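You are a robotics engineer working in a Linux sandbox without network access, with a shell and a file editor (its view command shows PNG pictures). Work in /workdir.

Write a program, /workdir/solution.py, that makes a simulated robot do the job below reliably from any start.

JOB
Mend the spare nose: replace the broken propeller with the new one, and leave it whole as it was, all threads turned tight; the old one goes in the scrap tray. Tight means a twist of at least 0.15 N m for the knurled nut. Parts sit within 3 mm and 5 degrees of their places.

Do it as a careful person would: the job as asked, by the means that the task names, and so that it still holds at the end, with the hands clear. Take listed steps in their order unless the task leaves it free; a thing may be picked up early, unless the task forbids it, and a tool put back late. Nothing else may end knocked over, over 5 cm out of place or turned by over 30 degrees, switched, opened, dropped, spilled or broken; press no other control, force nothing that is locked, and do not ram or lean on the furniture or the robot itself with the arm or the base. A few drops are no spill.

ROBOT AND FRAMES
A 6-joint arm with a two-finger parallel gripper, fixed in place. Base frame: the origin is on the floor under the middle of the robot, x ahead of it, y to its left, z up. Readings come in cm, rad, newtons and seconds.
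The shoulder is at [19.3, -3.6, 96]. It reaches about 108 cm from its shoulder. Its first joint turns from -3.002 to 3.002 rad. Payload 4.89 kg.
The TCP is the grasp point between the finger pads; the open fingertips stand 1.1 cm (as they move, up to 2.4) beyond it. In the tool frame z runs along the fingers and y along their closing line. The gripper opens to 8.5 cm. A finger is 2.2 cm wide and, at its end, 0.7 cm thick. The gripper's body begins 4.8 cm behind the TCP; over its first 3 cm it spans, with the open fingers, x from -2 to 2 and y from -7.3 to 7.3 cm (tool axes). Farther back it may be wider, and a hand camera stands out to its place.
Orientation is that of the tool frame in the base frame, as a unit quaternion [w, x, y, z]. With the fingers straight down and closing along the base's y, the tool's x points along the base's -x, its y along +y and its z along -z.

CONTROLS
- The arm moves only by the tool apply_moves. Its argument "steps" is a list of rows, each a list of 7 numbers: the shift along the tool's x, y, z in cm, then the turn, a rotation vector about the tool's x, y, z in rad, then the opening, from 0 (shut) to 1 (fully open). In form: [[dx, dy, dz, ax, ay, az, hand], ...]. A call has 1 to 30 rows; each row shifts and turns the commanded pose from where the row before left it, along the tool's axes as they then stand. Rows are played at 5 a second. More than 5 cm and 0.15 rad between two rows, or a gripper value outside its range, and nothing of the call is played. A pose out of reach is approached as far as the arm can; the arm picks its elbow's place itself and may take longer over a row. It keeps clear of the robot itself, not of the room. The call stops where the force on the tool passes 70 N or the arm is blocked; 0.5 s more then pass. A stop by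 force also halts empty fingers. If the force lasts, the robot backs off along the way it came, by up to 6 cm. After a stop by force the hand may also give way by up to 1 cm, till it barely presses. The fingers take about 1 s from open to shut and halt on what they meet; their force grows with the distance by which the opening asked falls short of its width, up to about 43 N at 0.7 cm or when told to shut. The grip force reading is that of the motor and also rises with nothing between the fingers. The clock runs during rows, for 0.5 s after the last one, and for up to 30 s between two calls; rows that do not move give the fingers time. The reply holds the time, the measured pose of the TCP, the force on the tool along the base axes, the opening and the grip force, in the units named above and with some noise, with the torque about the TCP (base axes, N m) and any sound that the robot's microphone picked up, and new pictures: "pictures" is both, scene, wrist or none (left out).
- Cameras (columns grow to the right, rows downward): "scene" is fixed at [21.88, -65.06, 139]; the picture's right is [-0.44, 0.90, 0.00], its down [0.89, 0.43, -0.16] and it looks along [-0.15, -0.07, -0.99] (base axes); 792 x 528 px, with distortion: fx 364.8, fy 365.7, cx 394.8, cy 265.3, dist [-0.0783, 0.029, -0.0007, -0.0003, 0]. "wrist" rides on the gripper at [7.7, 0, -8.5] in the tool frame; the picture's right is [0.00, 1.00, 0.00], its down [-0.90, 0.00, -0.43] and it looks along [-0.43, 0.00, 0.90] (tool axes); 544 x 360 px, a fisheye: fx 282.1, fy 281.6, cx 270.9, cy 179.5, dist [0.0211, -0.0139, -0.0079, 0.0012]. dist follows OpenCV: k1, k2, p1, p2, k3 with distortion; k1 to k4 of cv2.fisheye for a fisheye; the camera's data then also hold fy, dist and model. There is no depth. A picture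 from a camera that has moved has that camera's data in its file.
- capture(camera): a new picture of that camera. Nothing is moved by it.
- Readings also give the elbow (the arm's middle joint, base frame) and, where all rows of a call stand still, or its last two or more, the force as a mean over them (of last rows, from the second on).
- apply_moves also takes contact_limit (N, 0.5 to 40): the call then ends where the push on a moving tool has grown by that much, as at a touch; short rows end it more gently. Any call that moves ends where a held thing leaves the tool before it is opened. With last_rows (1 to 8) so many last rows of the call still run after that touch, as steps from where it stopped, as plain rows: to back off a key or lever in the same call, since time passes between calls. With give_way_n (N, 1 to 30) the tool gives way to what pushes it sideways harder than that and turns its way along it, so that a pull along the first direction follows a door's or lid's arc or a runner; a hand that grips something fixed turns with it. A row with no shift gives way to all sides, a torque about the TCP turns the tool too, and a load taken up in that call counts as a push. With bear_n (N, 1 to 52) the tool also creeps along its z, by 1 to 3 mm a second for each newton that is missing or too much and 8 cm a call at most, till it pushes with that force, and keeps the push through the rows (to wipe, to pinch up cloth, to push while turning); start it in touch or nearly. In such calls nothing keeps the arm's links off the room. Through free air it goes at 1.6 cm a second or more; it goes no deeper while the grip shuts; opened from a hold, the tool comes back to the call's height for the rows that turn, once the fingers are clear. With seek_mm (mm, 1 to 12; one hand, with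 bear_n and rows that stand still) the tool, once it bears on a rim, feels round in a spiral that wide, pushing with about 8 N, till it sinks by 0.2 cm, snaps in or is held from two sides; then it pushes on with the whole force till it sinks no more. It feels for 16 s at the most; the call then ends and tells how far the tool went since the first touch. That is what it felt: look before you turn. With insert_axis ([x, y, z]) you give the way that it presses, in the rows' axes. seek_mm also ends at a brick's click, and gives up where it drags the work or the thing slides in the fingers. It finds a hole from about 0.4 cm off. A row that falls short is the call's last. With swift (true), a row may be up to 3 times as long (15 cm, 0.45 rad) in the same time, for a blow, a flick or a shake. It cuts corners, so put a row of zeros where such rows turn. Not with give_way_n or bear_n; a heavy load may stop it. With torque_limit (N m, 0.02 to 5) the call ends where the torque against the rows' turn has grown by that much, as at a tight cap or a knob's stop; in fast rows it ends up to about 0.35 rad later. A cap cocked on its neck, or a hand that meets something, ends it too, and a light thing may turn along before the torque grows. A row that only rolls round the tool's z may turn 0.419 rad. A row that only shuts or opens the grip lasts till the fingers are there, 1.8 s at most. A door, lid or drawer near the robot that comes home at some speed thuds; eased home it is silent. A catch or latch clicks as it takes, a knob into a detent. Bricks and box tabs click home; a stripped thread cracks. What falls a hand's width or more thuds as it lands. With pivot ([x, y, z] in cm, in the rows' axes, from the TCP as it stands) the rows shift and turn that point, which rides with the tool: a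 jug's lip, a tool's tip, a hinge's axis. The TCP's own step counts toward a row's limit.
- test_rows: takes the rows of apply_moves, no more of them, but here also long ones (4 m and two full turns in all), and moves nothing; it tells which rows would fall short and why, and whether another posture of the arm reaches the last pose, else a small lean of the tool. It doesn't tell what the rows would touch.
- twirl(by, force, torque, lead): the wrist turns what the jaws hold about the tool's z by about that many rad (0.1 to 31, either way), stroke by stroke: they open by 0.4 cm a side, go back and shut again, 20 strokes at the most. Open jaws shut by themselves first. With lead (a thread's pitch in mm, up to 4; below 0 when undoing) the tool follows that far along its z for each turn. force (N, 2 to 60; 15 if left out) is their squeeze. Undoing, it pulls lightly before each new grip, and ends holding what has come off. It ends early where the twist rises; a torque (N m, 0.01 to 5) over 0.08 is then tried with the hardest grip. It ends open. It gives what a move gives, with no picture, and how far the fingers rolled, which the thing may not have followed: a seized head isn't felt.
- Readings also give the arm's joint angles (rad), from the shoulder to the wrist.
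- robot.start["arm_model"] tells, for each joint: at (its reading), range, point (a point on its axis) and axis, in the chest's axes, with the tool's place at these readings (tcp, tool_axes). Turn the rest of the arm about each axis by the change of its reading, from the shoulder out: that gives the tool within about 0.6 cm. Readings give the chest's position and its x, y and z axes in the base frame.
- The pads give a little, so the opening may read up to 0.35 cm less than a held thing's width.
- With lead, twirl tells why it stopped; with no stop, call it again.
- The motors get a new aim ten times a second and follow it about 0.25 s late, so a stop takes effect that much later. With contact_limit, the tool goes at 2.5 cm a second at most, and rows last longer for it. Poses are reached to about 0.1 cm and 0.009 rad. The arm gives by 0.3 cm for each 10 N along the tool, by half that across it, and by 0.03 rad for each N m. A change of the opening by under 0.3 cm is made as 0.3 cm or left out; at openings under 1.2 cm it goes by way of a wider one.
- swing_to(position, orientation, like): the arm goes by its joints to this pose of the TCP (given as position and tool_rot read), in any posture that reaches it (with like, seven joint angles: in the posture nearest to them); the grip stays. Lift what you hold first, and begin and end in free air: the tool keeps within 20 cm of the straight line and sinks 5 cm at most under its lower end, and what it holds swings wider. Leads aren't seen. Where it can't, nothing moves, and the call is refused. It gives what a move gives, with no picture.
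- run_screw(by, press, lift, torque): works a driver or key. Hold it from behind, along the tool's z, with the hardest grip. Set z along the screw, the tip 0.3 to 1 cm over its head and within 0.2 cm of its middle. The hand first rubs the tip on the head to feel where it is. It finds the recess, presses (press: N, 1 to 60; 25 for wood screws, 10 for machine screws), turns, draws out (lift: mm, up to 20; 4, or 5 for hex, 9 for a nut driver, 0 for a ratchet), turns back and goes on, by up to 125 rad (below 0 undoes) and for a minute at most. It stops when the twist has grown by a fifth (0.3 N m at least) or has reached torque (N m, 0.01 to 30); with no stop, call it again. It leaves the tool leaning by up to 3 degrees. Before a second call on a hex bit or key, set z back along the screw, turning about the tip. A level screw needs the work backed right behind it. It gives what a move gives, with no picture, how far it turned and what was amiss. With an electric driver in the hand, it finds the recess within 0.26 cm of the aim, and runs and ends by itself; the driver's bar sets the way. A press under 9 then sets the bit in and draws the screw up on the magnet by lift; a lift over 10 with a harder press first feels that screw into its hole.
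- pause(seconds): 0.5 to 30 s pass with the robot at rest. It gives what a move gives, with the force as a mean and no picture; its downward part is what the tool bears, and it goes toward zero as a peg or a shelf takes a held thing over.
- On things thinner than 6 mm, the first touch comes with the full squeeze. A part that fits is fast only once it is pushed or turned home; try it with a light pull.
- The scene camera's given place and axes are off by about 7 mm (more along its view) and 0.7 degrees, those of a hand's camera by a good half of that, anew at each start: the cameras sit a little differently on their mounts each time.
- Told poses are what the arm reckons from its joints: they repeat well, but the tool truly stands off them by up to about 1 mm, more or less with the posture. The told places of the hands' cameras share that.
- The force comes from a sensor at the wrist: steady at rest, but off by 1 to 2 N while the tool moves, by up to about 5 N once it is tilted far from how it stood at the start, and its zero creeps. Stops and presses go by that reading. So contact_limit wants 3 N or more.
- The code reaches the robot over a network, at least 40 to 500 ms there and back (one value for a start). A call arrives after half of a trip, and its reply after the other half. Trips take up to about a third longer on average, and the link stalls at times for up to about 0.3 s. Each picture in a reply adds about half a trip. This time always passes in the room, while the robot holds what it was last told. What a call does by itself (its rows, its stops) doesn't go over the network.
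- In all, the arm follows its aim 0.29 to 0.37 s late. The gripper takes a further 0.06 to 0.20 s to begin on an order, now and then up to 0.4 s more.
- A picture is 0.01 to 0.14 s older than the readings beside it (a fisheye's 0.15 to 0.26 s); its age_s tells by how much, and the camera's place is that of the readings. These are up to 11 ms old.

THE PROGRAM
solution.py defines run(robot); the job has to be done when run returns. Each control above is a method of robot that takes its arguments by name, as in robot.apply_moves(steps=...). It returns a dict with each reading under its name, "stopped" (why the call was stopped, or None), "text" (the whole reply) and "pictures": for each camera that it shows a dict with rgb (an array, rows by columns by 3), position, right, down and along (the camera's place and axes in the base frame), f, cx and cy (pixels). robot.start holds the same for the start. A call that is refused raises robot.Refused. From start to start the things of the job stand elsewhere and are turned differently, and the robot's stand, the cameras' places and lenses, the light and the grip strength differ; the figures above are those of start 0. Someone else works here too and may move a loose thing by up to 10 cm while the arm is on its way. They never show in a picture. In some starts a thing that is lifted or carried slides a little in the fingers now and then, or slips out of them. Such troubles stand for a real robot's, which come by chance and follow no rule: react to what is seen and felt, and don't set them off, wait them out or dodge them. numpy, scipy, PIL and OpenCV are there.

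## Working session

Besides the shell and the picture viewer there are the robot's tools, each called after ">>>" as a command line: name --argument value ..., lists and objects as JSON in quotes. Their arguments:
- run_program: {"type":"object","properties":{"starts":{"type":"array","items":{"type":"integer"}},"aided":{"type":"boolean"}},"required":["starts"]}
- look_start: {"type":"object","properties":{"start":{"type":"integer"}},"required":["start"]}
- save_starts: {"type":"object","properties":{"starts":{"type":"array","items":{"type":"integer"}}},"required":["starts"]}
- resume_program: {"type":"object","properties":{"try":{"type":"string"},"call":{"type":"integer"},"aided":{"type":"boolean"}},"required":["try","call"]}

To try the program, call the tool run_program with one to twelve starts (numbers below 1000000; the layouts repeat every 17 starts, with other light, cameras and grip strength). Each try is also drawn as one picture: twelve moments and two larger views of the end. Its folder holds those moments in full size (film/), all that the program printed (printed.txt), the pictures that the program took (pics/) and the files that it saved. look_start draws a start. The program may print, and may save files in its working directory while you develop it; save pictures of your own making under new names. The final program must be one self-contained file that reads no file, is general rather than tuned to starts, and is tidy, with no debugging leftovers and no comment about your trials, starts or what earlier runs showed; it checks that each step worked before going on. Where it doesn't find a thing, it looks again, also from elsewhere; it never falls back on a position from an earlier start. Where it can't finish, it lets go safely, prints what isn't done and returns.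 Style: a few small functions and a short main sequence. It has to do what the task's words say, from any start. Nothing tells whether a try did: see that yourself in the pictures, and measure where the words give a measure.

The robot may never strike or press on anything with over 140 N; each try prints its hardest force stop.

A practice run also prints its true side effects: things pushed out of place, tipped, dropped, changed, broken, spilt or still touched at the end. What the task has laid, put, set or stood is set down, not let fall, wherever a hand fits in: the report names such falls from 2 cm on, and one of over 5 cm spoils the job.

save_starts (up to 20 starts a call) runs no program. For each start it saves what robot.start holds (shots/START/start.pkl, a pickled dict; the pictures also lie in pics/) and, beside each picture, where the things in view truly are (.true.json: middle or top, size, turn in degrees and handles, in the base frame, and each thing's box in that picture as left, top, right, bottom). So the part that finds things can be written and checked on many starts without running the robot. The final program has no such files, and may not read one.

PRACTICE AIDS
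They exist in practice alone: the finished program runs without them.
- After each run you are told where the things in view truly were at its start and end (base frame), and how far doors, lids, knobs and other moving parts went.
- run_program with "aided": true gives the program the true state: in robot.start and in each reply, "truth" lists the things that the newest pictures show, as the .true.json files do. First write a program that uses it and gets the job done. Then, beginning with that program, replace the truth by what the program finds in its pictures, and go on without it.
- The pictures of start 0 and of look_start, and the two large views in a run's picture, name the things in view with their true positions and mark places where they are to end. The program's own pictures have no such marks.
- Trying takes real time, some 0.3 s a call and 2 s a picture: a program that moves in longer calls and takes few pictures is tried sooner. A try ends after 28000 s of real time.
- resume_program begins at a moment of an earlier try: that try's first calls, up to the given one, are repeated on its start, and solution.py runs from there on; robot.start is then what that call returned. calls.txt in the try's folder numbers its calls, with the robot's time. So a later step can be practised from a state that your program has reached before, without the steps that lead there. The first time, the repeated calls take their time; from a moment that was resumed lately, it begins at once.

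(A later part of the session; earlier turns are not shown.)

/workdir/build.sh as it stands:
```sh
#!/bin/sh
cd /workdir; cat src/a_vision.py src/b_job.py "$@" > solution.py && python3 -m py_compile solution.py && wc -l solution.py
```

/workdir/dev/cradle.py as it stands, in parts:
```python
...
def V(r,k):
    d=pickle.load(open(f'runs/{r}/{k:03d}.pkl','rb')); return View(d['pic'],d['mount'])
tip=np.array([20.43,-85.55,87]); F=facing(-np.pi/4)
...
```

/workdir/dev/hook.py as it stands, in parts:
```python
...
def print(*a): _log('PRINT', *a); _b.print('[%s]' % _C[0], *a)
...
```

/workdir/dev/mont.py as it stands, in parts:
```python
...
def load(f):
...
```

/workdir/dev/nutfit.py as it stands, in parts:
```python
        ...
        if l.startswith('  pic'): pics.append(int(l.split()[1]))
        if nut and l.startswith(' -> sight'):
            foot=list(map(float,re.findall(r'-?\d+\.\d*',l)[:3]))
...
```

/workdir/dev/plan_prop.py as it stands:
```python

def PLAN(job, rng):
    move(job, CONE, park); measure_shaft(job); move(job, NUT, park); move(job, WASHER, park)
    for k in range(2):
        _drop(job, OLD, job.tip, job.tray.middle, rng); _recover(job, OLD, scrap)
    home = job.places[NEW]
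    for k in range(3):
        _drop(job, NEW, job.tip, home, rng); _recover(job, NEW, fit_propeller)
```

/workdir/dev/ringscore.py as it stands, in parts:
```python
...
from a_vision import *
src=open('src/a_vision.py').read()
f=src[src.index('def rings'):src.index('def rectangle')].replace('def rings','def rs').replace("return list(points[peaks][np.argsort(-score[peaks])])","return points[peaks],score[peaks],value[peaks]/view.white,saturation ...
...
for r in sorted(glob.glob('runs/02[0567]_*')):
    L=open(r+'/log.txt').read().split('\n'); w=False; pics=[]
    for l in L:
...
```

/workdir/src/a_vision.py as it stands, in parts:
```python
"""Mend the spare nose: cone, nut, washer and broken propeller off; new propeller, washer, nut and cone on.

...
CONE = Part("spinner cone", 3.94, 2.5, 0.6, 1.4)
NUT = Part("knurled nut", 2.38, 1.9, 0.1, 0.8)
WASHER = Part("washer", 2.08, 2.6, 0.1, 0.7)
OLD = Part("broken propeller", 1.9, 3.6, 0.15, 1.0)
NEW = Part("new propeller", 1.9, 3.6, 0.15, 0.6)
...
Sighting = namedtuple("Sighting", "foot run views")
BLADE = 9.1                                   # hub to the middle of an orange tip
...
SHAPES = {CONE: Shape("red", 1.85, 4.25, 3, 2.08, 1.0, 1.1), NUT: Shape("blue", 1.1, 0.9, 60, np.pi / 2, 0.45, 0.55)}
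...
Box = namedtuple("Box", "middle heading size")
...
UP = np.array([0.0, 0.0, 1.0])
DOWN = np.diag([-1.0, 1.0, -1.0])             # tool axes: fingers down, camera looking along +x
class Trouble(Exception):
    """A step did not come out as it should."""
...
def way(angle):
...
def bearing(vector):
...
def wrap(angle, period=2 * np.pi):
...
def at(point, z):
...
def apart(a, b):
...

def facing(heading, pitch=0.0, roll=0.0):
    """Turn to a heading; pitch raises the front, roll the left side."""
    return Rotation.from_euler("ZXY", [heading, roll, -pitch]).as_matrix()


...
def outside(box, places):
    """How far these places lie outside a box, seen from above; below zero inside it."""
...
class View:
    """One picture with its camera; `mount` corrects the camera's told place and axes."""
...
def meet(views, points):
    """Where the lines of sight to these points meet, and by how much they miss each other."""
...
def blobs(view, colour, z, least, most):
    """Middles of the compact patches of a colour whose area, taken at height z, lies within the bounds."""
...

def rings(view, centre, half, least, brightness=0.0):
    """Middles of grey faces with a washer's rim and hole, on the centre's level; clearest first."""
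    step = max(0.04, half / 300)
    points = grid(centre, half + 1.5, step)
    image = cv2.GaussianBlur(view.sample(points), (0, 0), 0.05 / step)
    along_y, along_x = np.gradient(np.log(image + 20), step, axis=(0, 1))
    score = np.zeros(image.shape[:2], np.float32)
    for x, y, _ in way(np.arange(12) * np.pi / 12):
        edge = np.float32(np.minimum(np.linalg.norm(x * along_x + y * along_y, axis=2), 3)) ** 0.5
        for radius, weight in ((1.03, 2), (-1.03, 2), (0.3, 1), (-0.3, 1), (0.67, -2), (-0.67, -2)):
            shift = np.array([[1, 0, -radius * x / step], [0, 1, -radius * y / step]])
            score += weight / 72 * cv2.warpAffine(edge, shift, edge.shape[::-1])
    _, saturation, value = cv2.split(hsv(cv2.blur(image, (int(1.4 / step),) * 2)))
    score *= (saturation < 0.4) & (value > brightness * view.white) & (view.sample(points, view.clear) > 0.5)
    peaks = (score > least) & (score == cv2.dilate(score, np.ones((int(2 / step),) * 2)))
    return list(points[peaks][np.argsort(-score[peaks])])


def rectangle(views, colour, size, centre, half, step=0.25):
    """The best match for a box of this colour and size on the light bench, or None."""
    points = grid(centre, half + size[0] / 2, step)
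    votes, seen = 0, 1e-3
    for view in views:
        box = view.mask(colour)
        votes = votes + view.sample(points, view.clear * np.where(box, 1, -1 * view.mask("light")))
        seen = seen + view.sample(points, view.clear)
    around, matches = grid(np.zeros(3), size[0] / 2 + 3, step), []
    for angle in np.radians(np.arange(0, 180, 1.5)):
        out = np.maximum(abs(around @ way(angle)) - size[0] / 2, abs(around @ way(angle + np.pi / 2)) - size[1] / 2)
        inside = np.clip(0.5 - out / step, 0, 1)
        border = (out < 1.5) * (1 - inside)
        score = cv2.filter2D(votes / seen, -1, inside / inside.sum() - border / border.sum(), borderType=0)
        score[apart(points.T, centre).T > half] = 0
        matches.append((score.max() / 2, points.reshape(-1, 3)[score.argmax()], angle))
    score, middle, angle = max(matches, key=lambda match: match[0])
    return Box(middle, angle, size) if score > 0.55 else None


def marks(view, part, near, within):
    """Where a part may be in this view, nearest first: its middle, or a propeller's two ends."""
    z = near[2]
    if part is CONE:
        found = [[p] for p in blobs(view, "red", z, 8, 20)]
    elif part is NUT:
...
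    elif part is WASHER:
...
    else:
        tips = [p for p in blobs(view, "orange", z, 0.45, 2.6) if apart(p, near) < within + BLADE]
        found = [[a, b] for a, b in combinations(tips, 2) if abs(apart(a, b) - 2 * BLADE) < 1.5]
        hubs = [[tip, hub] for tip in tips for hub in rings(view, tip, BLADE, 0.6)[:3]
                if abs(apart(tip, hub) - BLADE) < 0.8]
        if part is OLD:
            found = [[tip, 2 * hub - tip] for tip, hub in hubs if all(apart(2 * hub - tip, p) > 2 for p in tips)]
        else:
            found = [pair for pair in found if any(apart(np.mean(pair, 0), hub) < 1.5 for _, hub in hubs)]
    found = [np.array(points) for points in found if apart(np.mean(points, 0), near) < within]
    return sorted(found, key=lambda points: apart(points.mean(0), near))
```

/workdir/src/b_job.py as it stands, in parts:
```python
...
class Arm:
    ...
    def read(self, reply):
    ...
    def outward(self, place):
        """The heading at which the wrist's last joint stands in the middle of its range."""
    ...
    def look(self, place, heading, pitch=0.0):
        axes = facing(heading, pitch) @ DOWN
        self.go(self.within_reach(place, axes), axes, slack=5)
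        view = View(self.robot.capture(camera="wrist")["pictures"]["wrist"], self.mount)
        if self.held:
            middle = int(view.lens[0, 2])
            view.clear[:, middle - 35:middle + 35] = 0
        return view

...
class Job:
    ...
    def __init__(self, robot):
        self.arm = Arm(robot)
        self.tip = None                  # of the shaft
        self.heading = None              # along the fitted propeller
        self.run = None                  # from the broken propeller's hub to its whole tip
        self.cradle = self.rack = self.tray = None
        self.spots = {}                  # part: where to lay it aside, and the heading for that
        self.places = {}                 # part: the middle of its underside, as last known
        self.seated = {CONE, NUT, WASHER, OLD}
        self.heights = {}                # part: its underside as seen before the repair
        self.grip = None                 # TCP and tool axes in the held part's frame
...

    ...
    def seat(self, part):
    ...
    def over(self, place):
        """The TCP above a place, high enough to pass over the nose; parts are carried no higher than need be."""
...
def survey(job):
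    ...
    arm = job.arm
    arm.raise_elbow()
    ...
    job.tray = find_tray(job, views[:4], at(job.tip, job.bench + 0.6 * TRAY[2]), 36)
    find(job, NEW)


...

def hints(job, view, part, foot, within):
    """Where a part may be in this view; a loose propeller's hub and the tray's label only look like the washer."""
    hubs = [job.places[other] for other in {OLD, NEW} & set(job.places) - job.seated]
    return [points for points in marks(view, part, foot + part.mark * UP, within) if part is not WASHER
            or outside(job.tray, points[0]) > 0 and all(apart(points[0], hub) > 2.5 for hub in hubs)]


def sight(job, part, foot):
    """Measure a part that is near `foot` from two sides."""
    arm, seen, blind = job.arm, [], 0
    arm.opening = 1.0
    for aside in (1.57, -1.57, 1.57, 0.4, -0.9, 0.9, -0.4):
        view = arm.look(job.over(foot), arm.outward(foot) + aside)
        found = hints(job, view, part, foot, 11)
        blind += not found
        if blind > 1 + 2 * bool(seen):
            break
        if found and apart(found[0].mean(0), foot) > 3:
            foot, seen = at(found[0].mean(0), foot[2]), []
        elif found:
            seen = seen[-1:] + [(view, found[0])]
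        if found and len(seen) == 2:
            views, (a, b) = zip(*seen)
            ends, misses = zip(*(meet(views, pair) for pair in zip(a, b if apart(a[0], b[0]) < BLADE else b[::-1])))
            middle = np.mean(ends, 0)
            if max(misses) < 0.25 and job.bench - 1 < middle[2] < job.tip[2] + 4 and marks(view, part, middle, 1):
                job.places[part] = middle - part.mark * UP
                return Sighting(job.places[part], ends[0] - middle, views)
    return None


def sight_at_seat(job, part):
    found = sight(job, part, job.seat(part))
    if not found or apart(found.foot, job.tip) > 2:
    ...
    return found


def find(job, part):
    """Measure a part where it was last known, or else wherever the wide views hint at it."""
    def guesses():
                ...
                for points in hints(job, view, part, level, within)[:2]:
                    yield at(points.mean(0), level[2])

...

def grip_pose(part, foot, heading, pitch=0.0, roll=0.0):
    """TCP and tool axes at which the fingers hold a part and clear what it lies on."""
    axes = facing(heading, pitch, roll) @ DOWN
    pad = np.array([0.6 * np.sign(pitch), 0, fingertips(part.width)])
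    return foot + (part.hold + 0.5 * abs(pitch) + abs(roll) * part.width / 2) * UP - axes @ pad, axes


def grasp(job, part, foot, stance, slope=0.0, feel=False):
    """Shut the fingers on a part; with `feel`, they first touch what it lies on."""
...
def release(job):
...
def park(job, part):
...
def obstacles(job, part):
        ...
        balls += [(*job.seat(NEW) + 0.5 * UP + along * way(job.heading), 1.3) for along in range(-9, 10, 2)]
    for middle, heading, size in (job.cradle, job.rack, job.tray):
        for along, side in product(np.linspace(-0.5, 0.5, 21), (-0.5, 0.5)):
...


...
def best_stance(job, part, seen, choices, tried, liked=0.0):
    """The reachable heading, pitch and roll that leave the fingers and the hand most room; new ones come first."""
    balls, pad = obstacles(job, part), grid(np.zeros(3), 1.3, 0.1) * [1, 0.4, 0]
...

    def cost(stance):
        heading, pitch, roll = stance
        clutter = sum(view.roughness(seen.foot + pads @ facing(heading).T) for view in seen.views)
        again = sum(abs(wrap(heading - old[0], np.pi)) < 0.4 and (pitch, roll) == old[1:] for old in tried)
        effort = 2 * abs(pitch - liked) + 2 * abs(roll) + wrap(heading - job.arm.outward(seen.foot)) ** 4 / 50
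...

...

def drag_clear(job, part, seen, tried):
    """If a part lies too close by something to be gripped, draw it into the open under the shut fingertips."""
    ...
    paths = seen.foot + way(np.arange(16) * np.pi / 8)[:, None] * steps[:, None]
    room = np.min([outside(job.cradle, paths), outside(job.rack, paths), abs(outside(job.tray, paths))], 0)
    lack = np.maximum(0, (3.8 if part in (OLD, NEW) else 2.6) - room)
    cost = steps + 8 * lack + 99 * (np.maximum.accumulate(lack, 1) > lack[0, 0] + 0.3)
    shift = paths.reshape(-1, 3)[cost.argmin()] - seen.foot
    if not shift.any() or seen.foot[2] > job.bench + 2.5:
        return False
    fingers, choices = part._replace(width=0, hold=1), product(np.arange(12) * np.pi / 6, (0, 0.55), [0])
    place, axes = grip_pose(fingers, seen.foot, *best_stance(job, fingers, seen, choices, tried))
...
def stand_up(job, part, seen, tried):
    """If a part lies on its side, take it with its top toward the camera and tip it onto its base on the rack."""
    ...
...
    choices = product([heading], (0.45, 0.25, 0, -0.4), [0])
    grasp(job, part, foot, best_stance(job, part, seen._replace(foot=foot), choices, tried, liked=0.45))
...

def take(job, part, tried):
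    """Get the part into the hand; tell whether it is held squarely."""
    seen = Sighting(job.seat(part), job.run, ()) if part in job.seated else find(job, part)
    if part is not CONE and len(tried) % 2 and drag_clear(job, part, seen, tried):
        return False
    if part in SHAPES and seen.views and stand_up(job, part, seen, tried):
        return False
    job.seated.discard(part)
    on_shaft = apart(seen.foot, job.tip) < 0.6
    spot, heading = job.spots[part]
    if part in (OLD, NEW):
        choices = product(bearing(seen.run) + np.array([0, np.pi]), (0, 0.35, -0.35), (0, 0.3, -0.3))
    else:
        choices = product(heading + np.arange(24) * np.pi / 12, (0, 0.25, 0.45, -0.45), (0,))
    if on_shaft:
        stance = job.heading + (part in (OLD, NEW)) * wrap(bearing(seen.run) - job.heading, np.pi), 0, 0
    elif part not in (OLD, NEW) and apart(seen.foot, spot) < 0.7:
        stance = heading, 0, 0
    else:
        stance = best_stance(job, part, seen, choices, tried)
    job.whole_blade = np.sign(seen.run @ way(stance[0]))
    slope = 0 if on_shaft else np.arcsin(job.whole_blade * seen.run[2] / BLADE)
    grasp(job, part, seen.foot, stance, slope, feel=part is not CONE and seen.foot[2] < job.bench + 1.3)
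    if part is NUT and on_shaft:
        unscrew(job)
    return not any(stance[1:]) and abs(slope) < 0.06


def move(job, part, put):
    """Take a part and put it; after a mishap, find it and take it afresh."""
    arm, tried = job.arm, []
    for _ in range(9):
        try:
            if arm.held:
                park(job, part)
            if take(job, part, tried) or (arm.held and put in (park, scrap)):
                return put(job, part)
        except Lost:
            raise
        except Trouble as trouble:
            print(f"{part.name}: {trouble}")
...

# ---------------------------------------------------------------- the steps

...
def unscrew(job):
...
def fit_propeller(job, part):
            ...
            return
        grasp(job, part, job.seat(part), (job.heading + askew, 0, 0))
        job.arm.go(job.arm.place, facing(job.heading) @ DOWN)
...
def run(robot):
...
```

View /tmp/v.png

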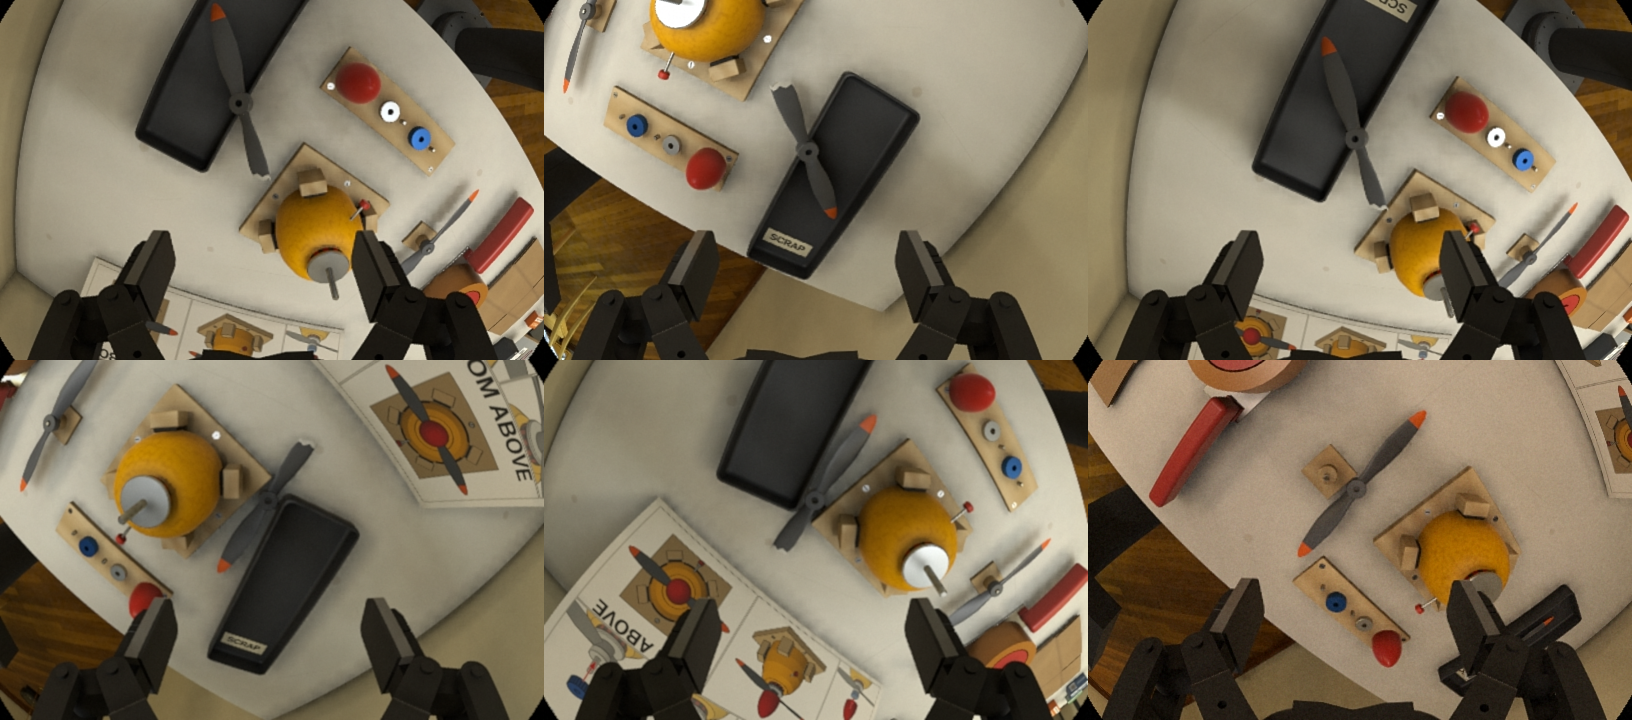

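```bash
cd /workdir && cat > dev/propsee.py <<'E'
import sys,pickle,glob; sys.path.insert(0,'src')
from a_vision import *
np.set_printoptions(precision=1,suppress=True)
src=open('src/a_vision.py').read()
f=src[src.index('def rings'):src.index('def rectangle')].replace('def rings','def rs').replace("return list(points[peaks][np.argsort(-score[peaks])])","o=np.argsort(-score[peaks]); return points[peaks][o],score[peaks][o]")
exec(f)
for k in (17,18,19,20,25,26,27):
    d=pickle.load(open(f'runs/032_start109/{k:03d}.pkl','rb')); v=View(d['pic'],d['mount'])
    near=np.array([54,-53,75.0])
    tips=[p for p in blobs(v,'orange',75,0.2,4) if apart(p,near)<20]; ok=[p for p in blobs(v,'orange',75,0.45,2.6) if apart(p,near)<20]
    for t in tips:
        P,S=rs(v,t,BLADE+1,0.5)
        print(k,t[:2],len(ok),[(p[:2],round(float(s),2),round(float(apart(p,t)),1)) for p,s in zip(P[:4],S)])
E
python3 dev/propsee.py
```

```text
17 [ 63.  -36.7] 1 [(array([ 60.2, -46.3]), 0.73, 9.9), (array([ 54.5, -40.7]), 0.65, 9.4), (array([ 54.4, -46.2]), 0.53, 12.8), (array([ 56.9, -42.9]), 0.52, 8.7)]
17 [ 47.4 -61.3] 1 [(array([ 53.8, -54.9]), 1.07, 9.0), (array([ 48.2, -63.5]), 0.64, 2.3), (array([ 55.4, -53.4]), 0.57, 11.2), (array([ 51.1, -54.8]), 0.55, 7.5)]
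18 [ 47.6 -61.4] 1 [(array([ 52.4, -55.5]), 1.19, 7.6), (array([ 51.2, -54.9]), 0.65, 7.4), (array([ 50.7, -57.5]), 0.52, 5.0), (array([ 56.1, -63.3]), 0.51, 8.8)]
19 [ 47.  -47.9] 1 [(array([ 45.6, -41.9]), 1.65, 6.2), (array([ 53.9, -54.5]), 1.12, 9.6), (array([ 40.7, -57.5]), 0.94, 11.4), (array([ 56.1, -54.2]), 0.7, 11.0)]
19 [ 44.2 -48.1] 1 [(array([ 45.6, -41.9]), 1.66, 6.4), (array([ 54. , -54.6]), 1.12, 11.7), (array([ 40.7, -57.5]), 0.94, 10.0), (array([ 34.6, -45.5]), 0.7, 9.9)]
19 [ 47.4 -61.4] 1 [(array([ 54. , -54.6]), 1.12, 9.4), (array([ 40.7, -57.5]), 0.93, 7.7), (array([ 56.1, -54.2]), 0.7, 11.3), (array([ 41. , -59.3]), 0.68, 6.8)]
20 [ 47.5 -61.3] 1 [(array([ 53.9, -55.5]), 1.0, 8.7), (array([ 41.1, -61.2]), 1.0, 6.4), (array([ 40.8, -57.3]), 0.91, 7.8), (array([ 41., -59.]), 0.85, 6.9)]
25 [ 47.  -47.8] 1 [(array([ 45.6, -41.9]), 1.59, 6.1), (array([ 53.9, -54.6]), 1.13, 9.6), (array([ 40.8, -57.4]), 0.78, 11.5), (array([ 47.1, -49.3]), 0.69, 1.5)]
25 [ 44.3 -48.1] 1 [(array([ 45.7, -41.9]), 1.59, 6.4), (array([ 53.9, -54.6]), 1.14, 11.6), (array([ 40.8, -57.4]), 0.8, 9.9), (array([ 47.1, -49.3]), 0.69, 3.1)]
25 [ 47.4 -61.4] 1 [(array([ 53.9, -54.6]), 1.13, 9.4), (array([ 40.8, -57.4]), 0.77, 7.7), (array([ 51.5, -54.4]), 0.67, 8.1), (array([ 56. , -54.2]), 0.65, 11.2)]
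26 [ 47.6 -61.4] 1 [(array([ 52.4, -55.5]), 1.14, 7.6), (array([ 51.1, -55.5]), 0.61, 6.8), (array([ 50.1, -55.5]), 0.6, 6.3), (array([ 50.6, -57.7]), 0.55, 4.7)]
27 [ 47.2 -47.5] 2 [(array([ 45.6, -41.9]), 1.6, 5.8), (array([ 54. , -54.6]), 1.14, 9.8), (array([ 40.4, -56.2]), 0.73, 11.1), (array([ 40.8, -57.5]), 0.68, 11.9)]
27 [ 44.2 -48. ] 2 [(array([ 45.6, -41.9]), 1.61, 6.3), (array([ 54. , -54.6]), 1.14, 11.8), (array([ 40.9, -58.3]), 0.72, 10.8), (array([ 40.4, -56.2]), 0.72, 9.0)]
27 [ 47.4 -61.4] 2 [(array([ 53.9, -54.6]), 1.14, 9.4), (array([ 40.4, -56.2]), 0.72, 8.7), (array([ 40.9, -58.3]), 0.7, 7.2), (array([ 55.9, -54.3]), 0.64, 11.1)]
```

```bash
cd /workdir && cat > dev/hubscore.py <<'E'
import sys,pickle,glob,re; sys.path.insert(0,'src')
from a_vision import *
from multiprocessing import Pool
src=open('src/a_vision.py').read()
f=src[src.index('def rings'):src.index('def rectangle')].replace('def rings','def rs').replace("return list(points[peaks][np.argsort(-score[peaks])])","o=np.argsort(-score[peaks]); return points[peaks][o],score[peaks][o]")
exec(f)
def one(a):
    r,k,name=a; cv2.setNumThreads(1)
    d=pickle.load(open(f'{r}/{k:03d}.pkl','rb')); v=View(d['pic'],d['mount'])
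    t=[x for x in d['truth'] if name in x['name']]
    if not t or v.eye[2]>103: return None
    t=t[0]; c=np.array(t['centre']); c[2]+=0.5
    P,S=rs(v,c,BLADE,0.4)
    near=[(round(float(s),2),i) for i,(p,s) in enumerate(zip(P,S)) if (abs(apart(p,c)-1.3)<0.5 if 'broken' in name else apart(p,c)<0.6)]
    return (near[0] if near else (0,-1)),name[:3],r[5:],k,round(c[2],1),t.get('tilt')
J=[]
for r in sorted(glob.glob('runs/020_*')+glob.glob('runs/03[12]_*')):
    name=None
    for l in open(r+'/log.txt'):
        if l.startswith('SIGHT'): name='broken' if 'broken' in l else 'new prop' if 'new' in l else None
        if l.startswith(' -> sight') or l.startswith('GRASP'): name=None
        if l.startswith('  pic') and name: J.append((r,int(l.split()[1]),name))
R=[x for x in Pool(8).map(one,J) if x]
for n in ('bro','new'):
    X=sorted(x for x in R if x[1]==n); print(n,len(X),np.percentile([x[0][0] for x in X],[0,2,5,10,25,50]).round(2)); print(*X[:12],sep='\n')
E
timeout 550 python3 dev/hubscore.py
```

```text
bro 205 [0.   0.   0.53 0.84 0.96 1.06]
((0, -1), 'bro', '031_start105', 33, np.float64(75.0), 180)
((0, -1), 'bro', '031_start105', 40, np.float64(75.0), 180)
((0, -1), 'bro', '031_start109', 22, np.float64(77.1), 16)
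((0, -1), 'bro', '031_start109', 24, np.float64(77.1), 16)
((0, -1), 'bro', '031_start109', 27, np.float64(77.1), 16)
((0, -1), 'bro', '032_start109', 32, np.float64(77.3), 21)
((0, -1), 'bro', '032_start109', 33, np.float64(77.3), 21)
((0, -1), 'bro', '032_start109', 37, np.float64(77.3), 21)
((0, -1), 'bro', '032_start109', 38, np.float64(77.3), 21)
((0, -1), 'bro', '032_start109', 39, np.float64(77.3), 21)
((0.48, 6), 'bro', '031_start105', 37, np.float64(75.0), 180)
((0.73, 2), 'bro', '031_start109', 25, np.float64(77.1), 16)
new 141 [0.7  0.76 0.78 0.88 0.96 1.04]
((0.7, 0), 'new', '020_start103', 23, np.float64(84.4), 0)
((0.72, 0), 'new', '020_start112', 23, np.float64(84.4), 0)
((0.75, 0), 'new', '032_start110', 44, np.float64(84.4), 180)
((0.76, 0), 'new', '020_start113', 23, np.float64(84.4), 0)
((0.77, 0), 'new', '032_start110', 53, np.float64(84.4), 180)
((0.78, 0), 'new', '020_start106', 28, np.float64(84.4), 0)
((0.78, 0), 'new', '020_start108', 23, np.float64(84.4), 0)
((0.78, 0), 'new', '020_start110', 23, np.float64(84.4), 0)
((0.79, 0), 'new', '020_start105', 23, np.float64(84.4), 0)
((0.81, 0), 'new', '020_start109', 23, np.float64(84.4), 0)
((0.82, 0), 'new', '020_start107', 23, np.float64(84.4), 0)
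((0.84, 0), 'new', '020_start111', 23, np.float64(84.4), 0)
```

```bash
cd /workdir && python3 - <<'E'
p='src/a_vision.py'; s=open(p).read()
a=s.index('def marks(')
s=s[:a]+'''def centre(part, points):
    """The part's middle among its marks."""
    return points[1] if part is OLD else np.mean(points, 0)


def marks(view, part, near, within):
    """Where a part may be in this view, nearest first: its middle, a propeller's two tips, or its tip and hub."""
    z = near[2]
    tips = [p for p in blobs(view, "orange", z, 0.45, 2.6) if apart(p, near) < within + BLADE]
    if part is CONE:
        found = [[p] for p in blobs(view, "red", z, 8, 20)]
    elif part is NUT:
        found = [[p] for p in blobs(view, "blue", z, 1.1, 7)]
    elif part is WASHER:
        found = [[p] for p in rings(view, near, within, 0.88, brightness=0.45)]
    elif part is OLD:
        found = [[tip, hub] for tip in tips for hub in rings(view, tip, BLADE, 0.75)
                 if abs(apart(tip, hub) - BLADE) < 1.8 and all(apart(2 * hub - tip, p) > 2 for p in tips)]
    else:
        found = [[a, b] for a, b in combinations(tips, 2)
                 if abs(apart(a, b) - 2 * BLADE) < 2.5 and rings(view, (a + b) / 2, 1, 0.5)]
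    found = [points for points in found if apart(centre(part, points), near) < within]
    return sorted(found, key=lambda points: apart(centre(part, points), near))
'''
s=s.replace('''def facing(heading, pitch=0.0, roll=0.0):''','''def facing(heading, pitch=0.0, roll=0.0):''')
open(p,'w').write(s)

p='src/b_job.py'; s=open(p).read()
a=s.index('def hints('); b=s.index('def sight_at_seat')
s=s[:a]+'''def hints(job, view, part, foot, within):
    """A part's marks in this view, but for look-alikes: the other loose parts and the letters in the tray."""
    others = [place for other, place in job.places.items() if other is not part and place[2] < job.bench + 3]
    return [points for points in marks(view, part, foot + part.mark * UP, within)
            if all(apart(centre(part, points), place) > 2 for place in others)
            and (part is not WASHER or outside(job.tray, points[0]) > 0)]


def sight(job, part, foot):
    """Measure a part that is near `foot` from two sides."""
    arm, seen, blind = job.arm, [], 0
    arm.opening = 1.0
    for aside in (1.57, -1.57, 1.57, 0.4, -0.9, 0.9, -0.4):
        view = arm.look(job.over(foot), arm.outward(foot) + aside)
        found = hints(job, view, part, foot, 11)
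        blind += not found
        if blind > 1 + 2 * bool(seen):
            break
        if found and apart(centre(part, found[0]), foot) > 3:
            foot, seen = at(centre(part, found[0]), foot[2]), []
        elif found:
            seen = seen[-1:] + [(view, found[0])]
        if found and len(seen) == 2:
            views, (a, b) = zip(*seen)
            ends, misses = zip(*(meet(views, pair) for pair in zip(a, b if apart(a[0], b[0]) < BLADE else b[::-1])))
            middle = centre(part, ends)
            if max(misses) < 0.25 and job.bench - 1 < middle[2] < job.tip[2] + 4 and marks(view, part, middle, 1.5):
                job.places[part] = middle - part.mark * UP
                return Sighting(job.places[part], ends[0] - middle, views)
    return None


'''+s[b:]
s=s.replace("yield at(points.mean(0), level[2])","yield at(centre(part, points), level[2])")
s=s.replace("self.cradle = self.rack = self.tray = None","self.cradle = self.rack = self.tray = self.stand = None      # the stand bears the new propeller")
s=s.replace('''    find(job, NEW)
''','''    foot, run, _ = find(job, NEW)
    job.stand = Box(foot, bearing(run), (3.6, 3.6, foot[2] - job.bench))
''')
s=s.replace("in (job.cradle, job.rack, job.tray):","in (job.cradle, job.rack, job.stand, job.tray):")
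s=s.replace('''    room = np.min([outside(job.cradle, paths), outside(job.rack, paths), abs(outside(job.tray, paths))], 0)
    lack = np.maximum(0, (3.8 if part in (OLD, NEW) else 2.6) - room)
''','''    room = [outside(job.cradle, paths) - (part in (OLD, NEW)), outside(job.rack, paths), outside(job.stand, paths)]
    lack = np.maximum(0, 2.7 - np.min([*room, abs(outside(job.tray, paths))], 0))
''')
s=s.replace("seen.foot[2] > job.bench + 2.5:\n        return False\n    fingers","seen.foot[2] > job.bench + 1.6:\n        return False\n    fingers")
# stances without roll
s=s.replace('''def grip_pose(part, foot, heading, pitch=0.0, roll=0.0):''','''def grip_pose(part, foot, heading, pitch):''')
s=s.replace('''    axes = facing(heading, pitch, roll) @ DOWN
    pad =''','''    axes = facing(heading, pitch) @ DOWN
    pad =''')
s=s.replace("(part.hold + 0.5 * abs(pitch) + abs(roll) * part.width / 2) * UP","(part.hold + 0.5 * abs(pitch)) * UP")
s=s.replace("The reachable heading, pitch and roll that","The reachable heading and pitch that")
s=s.replace("        heading, pitch, roll = stance\n","        heading, pitch = stance\n")
s=s.replace("and (pitch, roll) == old[1:] for old in tried)","and pitch == old[1] for old in tried)")
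s=s.replace("2 * abs(pitch - liked) + 2 * abs(roll) + wrap","2 * abs(pitch - liked) + wrap")
s=s.replace("product(np.arange(12) * np.pi / 6, (0, 0.55), [0])","product(np.arange(12) * np.pi / 6, (0, 0.55))")
s=s.replace("product([heading], (0.45, 0.25, 0, -0.4), [0])","product([heading], (0.45, 0.25, 0, -0.4))")
a=s.index('def take('); b=s.index('# ---------------------------------------------------------------- the steps')
s=s[:a]+'''def take(job, part, tried):
    """Get the part into the hand, or else into a better place for that; tell whether it is held squarely."""
    seen = Sighting(job.seat(part), job.run, ()) if part in job.seated else find(job, part)
    if part is not CONE and len(tried) % 2 and drag_clear(job, part, seen, tried):
        return False
    if part in SHAPES and seen.views and stand_up(job, part, seen, tried):
        return False
    job.seated.discard(part)
    on_shaft = apart(seen.foot, job.tip) < 0.6
    spot, heading = (job.tip, job.heading) if on_shaft else job.spots[part]
    if part in (OLD, NEW):
        heading += wrap(bearing(seen.run) - heading, np.pi)
        choices = product((heading, heading + np.pi), (0, 0.35, -0.35))
    else:
        choices = product(heading + np.arange(24) * np.pi / 12, (0, 0.25, 0.45, -0.45))
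    if on_shaft or apart(seen.foot, spot) < 0.7 and not tried:
        tried.append((heading, 0))
    else:
        best_stance(job, part, seen, choices, tried)
    heading, pitch = tried[-1]
    job.whole_blade = np.sign(seen.run @ way(heading))
    slope = 0 if on_shaft else np.arcsin(job.whole_blade * seen.run[2] / BLADE)
    grasp(job, part, seen.foot, (heading, pitch), slope, feel=part is not CONE and seen.foot[2] < job.bench + 1.3)
    if part is NUT and on_shaft:
        unscrew(job)
    return not pitch and abs(slope) < 0.06


def move(job, part, put):
    """Take a part and put it; after a mishap, find it and take it afresh."""
    arm, tried = job.arm, []
    for _ in range(10):
        try:
            if arm.held:
                park(job, part)
                tried = []
            if take(job, part, tried) or (arm.held and put in (park, scrap)):
                tried = []
                return put(job, part)
        except Lost:
            raise
        except Trouble as trouble:
            print(f"{part.name}: {trouble}")
            if isinstance(trouble, Slipped):
                job.places[part] = job.seat(part) if apart(arm.place, job.tip) < 1 else at(arm.place, job.bench)
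            if not arm.held:
                release(job)
    raise Trouble(f"gave up on the {part.name}")


'''+s[b:]
s=s.replace("(job.heading + askew, 0, 0))","(job.heading + askew, 0))")
open(p,'w').write(s)
E
./build.sh dev/hook.py dev/drops.py dev/plan_prop.py; grep -n "def best_stance" -A22 src/b_job.py; grep -n "def stand_up" -A22 src/b_job.py
```

```text
1040 solution.py
373:def best_stance(job, part, seen, choices, tried, liked=0.0):
374-    """The reachable heading and pitch that leave the fingers and the hand most room; new ones come first."""
375-    balls, pad = obstacles(job, part), grid(np.zeros(3), 1.3, 0.1) * [1, 0.4, 0]
376-    pads = np.vstack([pad + [0, side * (part.width / 2 + 1), 0.3] for side in (-1, 1)])
377-
378-    def cost(stance):
379-        heading, pitch = stance
380-        clutter = sum(view.roughness(seen.foot + pads @ facing(heading).T) for view in seen.views)
381-        again = sum(abs(wrap(heading - old[0], np.pi)) < 0.4 and pitch == old[1] for old in tried)
382-        effort = 2 * abs(pitch - liked) + wrap(heading - job.arm.outward(seen.foot)) ** 4 / 50
383-        return 2 * overlap(balls, part, *grip_pose(part, seen.foot, *stance)) + 6 * clutter + 1.5 * again + effort
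384-
385-    for stance in sorted(choices, key=cost):
386-        place, axes = grip_pose(part, seen.foot, *stance)
387-        if job.arm.reaches(place + 2 * UP, axes):
388-            tried.append(stance)
389-            return stance
390-    raise Trouble("it lies out of reach")
391-
392-
393-def drag_clear(job, part, seen, tried):
394-    """If a part lies too close by something to be gripped, draw it into the open under the shut fingertips."""
395-    arm, steps = job.arm, np.arange(10)
414:def stand_up(job, part, seen, tried):
415-    """If a part lies on its side, take it with its top toward the camera and tip it onto its base on the rack."""
416-    shape, depth = SHAPES[part], part.hold + 0.8
417-    base, heading, tilt = fit_shape(seen.views, shape, seen.foot + part.mark * UP)
418-    if not tilt:
419-        return False
420-    foot = base + shape.belly * facing(heading, tilt)[:, 2] - depth * UP
421-    choices = product([heading], (0.45, 0.25, 0, -0.4))
422-    grasp(job, part, foot, best_stance(job, part, seen._replace(foot=foot), choices, tried, liked=0.45))
423-    rise(job)
424-    spot, poses = job.spots[part][0], []
425-    for aside in (-1.5, 1.5, -1.1, 1.8):                           # leaning sideways keeps the forearm high
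426-        frame = facing(job.arm.outward(spot) + aside, -shape.lean) @ DOWN @ job.grip[1].T
427-        poses.append((spot + 1.9 * UP - depth * frame[:, 2], frame))
428-    poses.sort(key=lambda pose: overlap(obstacles(job, part), part, *job.hand_for(*pose)))
429-    lower(job, *next((pose for pose in poses if job.arm.reaches(*job.hand_for(*pose))), poses[0]))
430-    job.places[part] = spot
431-    release(job)
432-    return True
433-
434-
435-def take(job, part, tried):
436-    """Get the part into the hand, or else into a better place for that; tell whether it is held squarely."""
```

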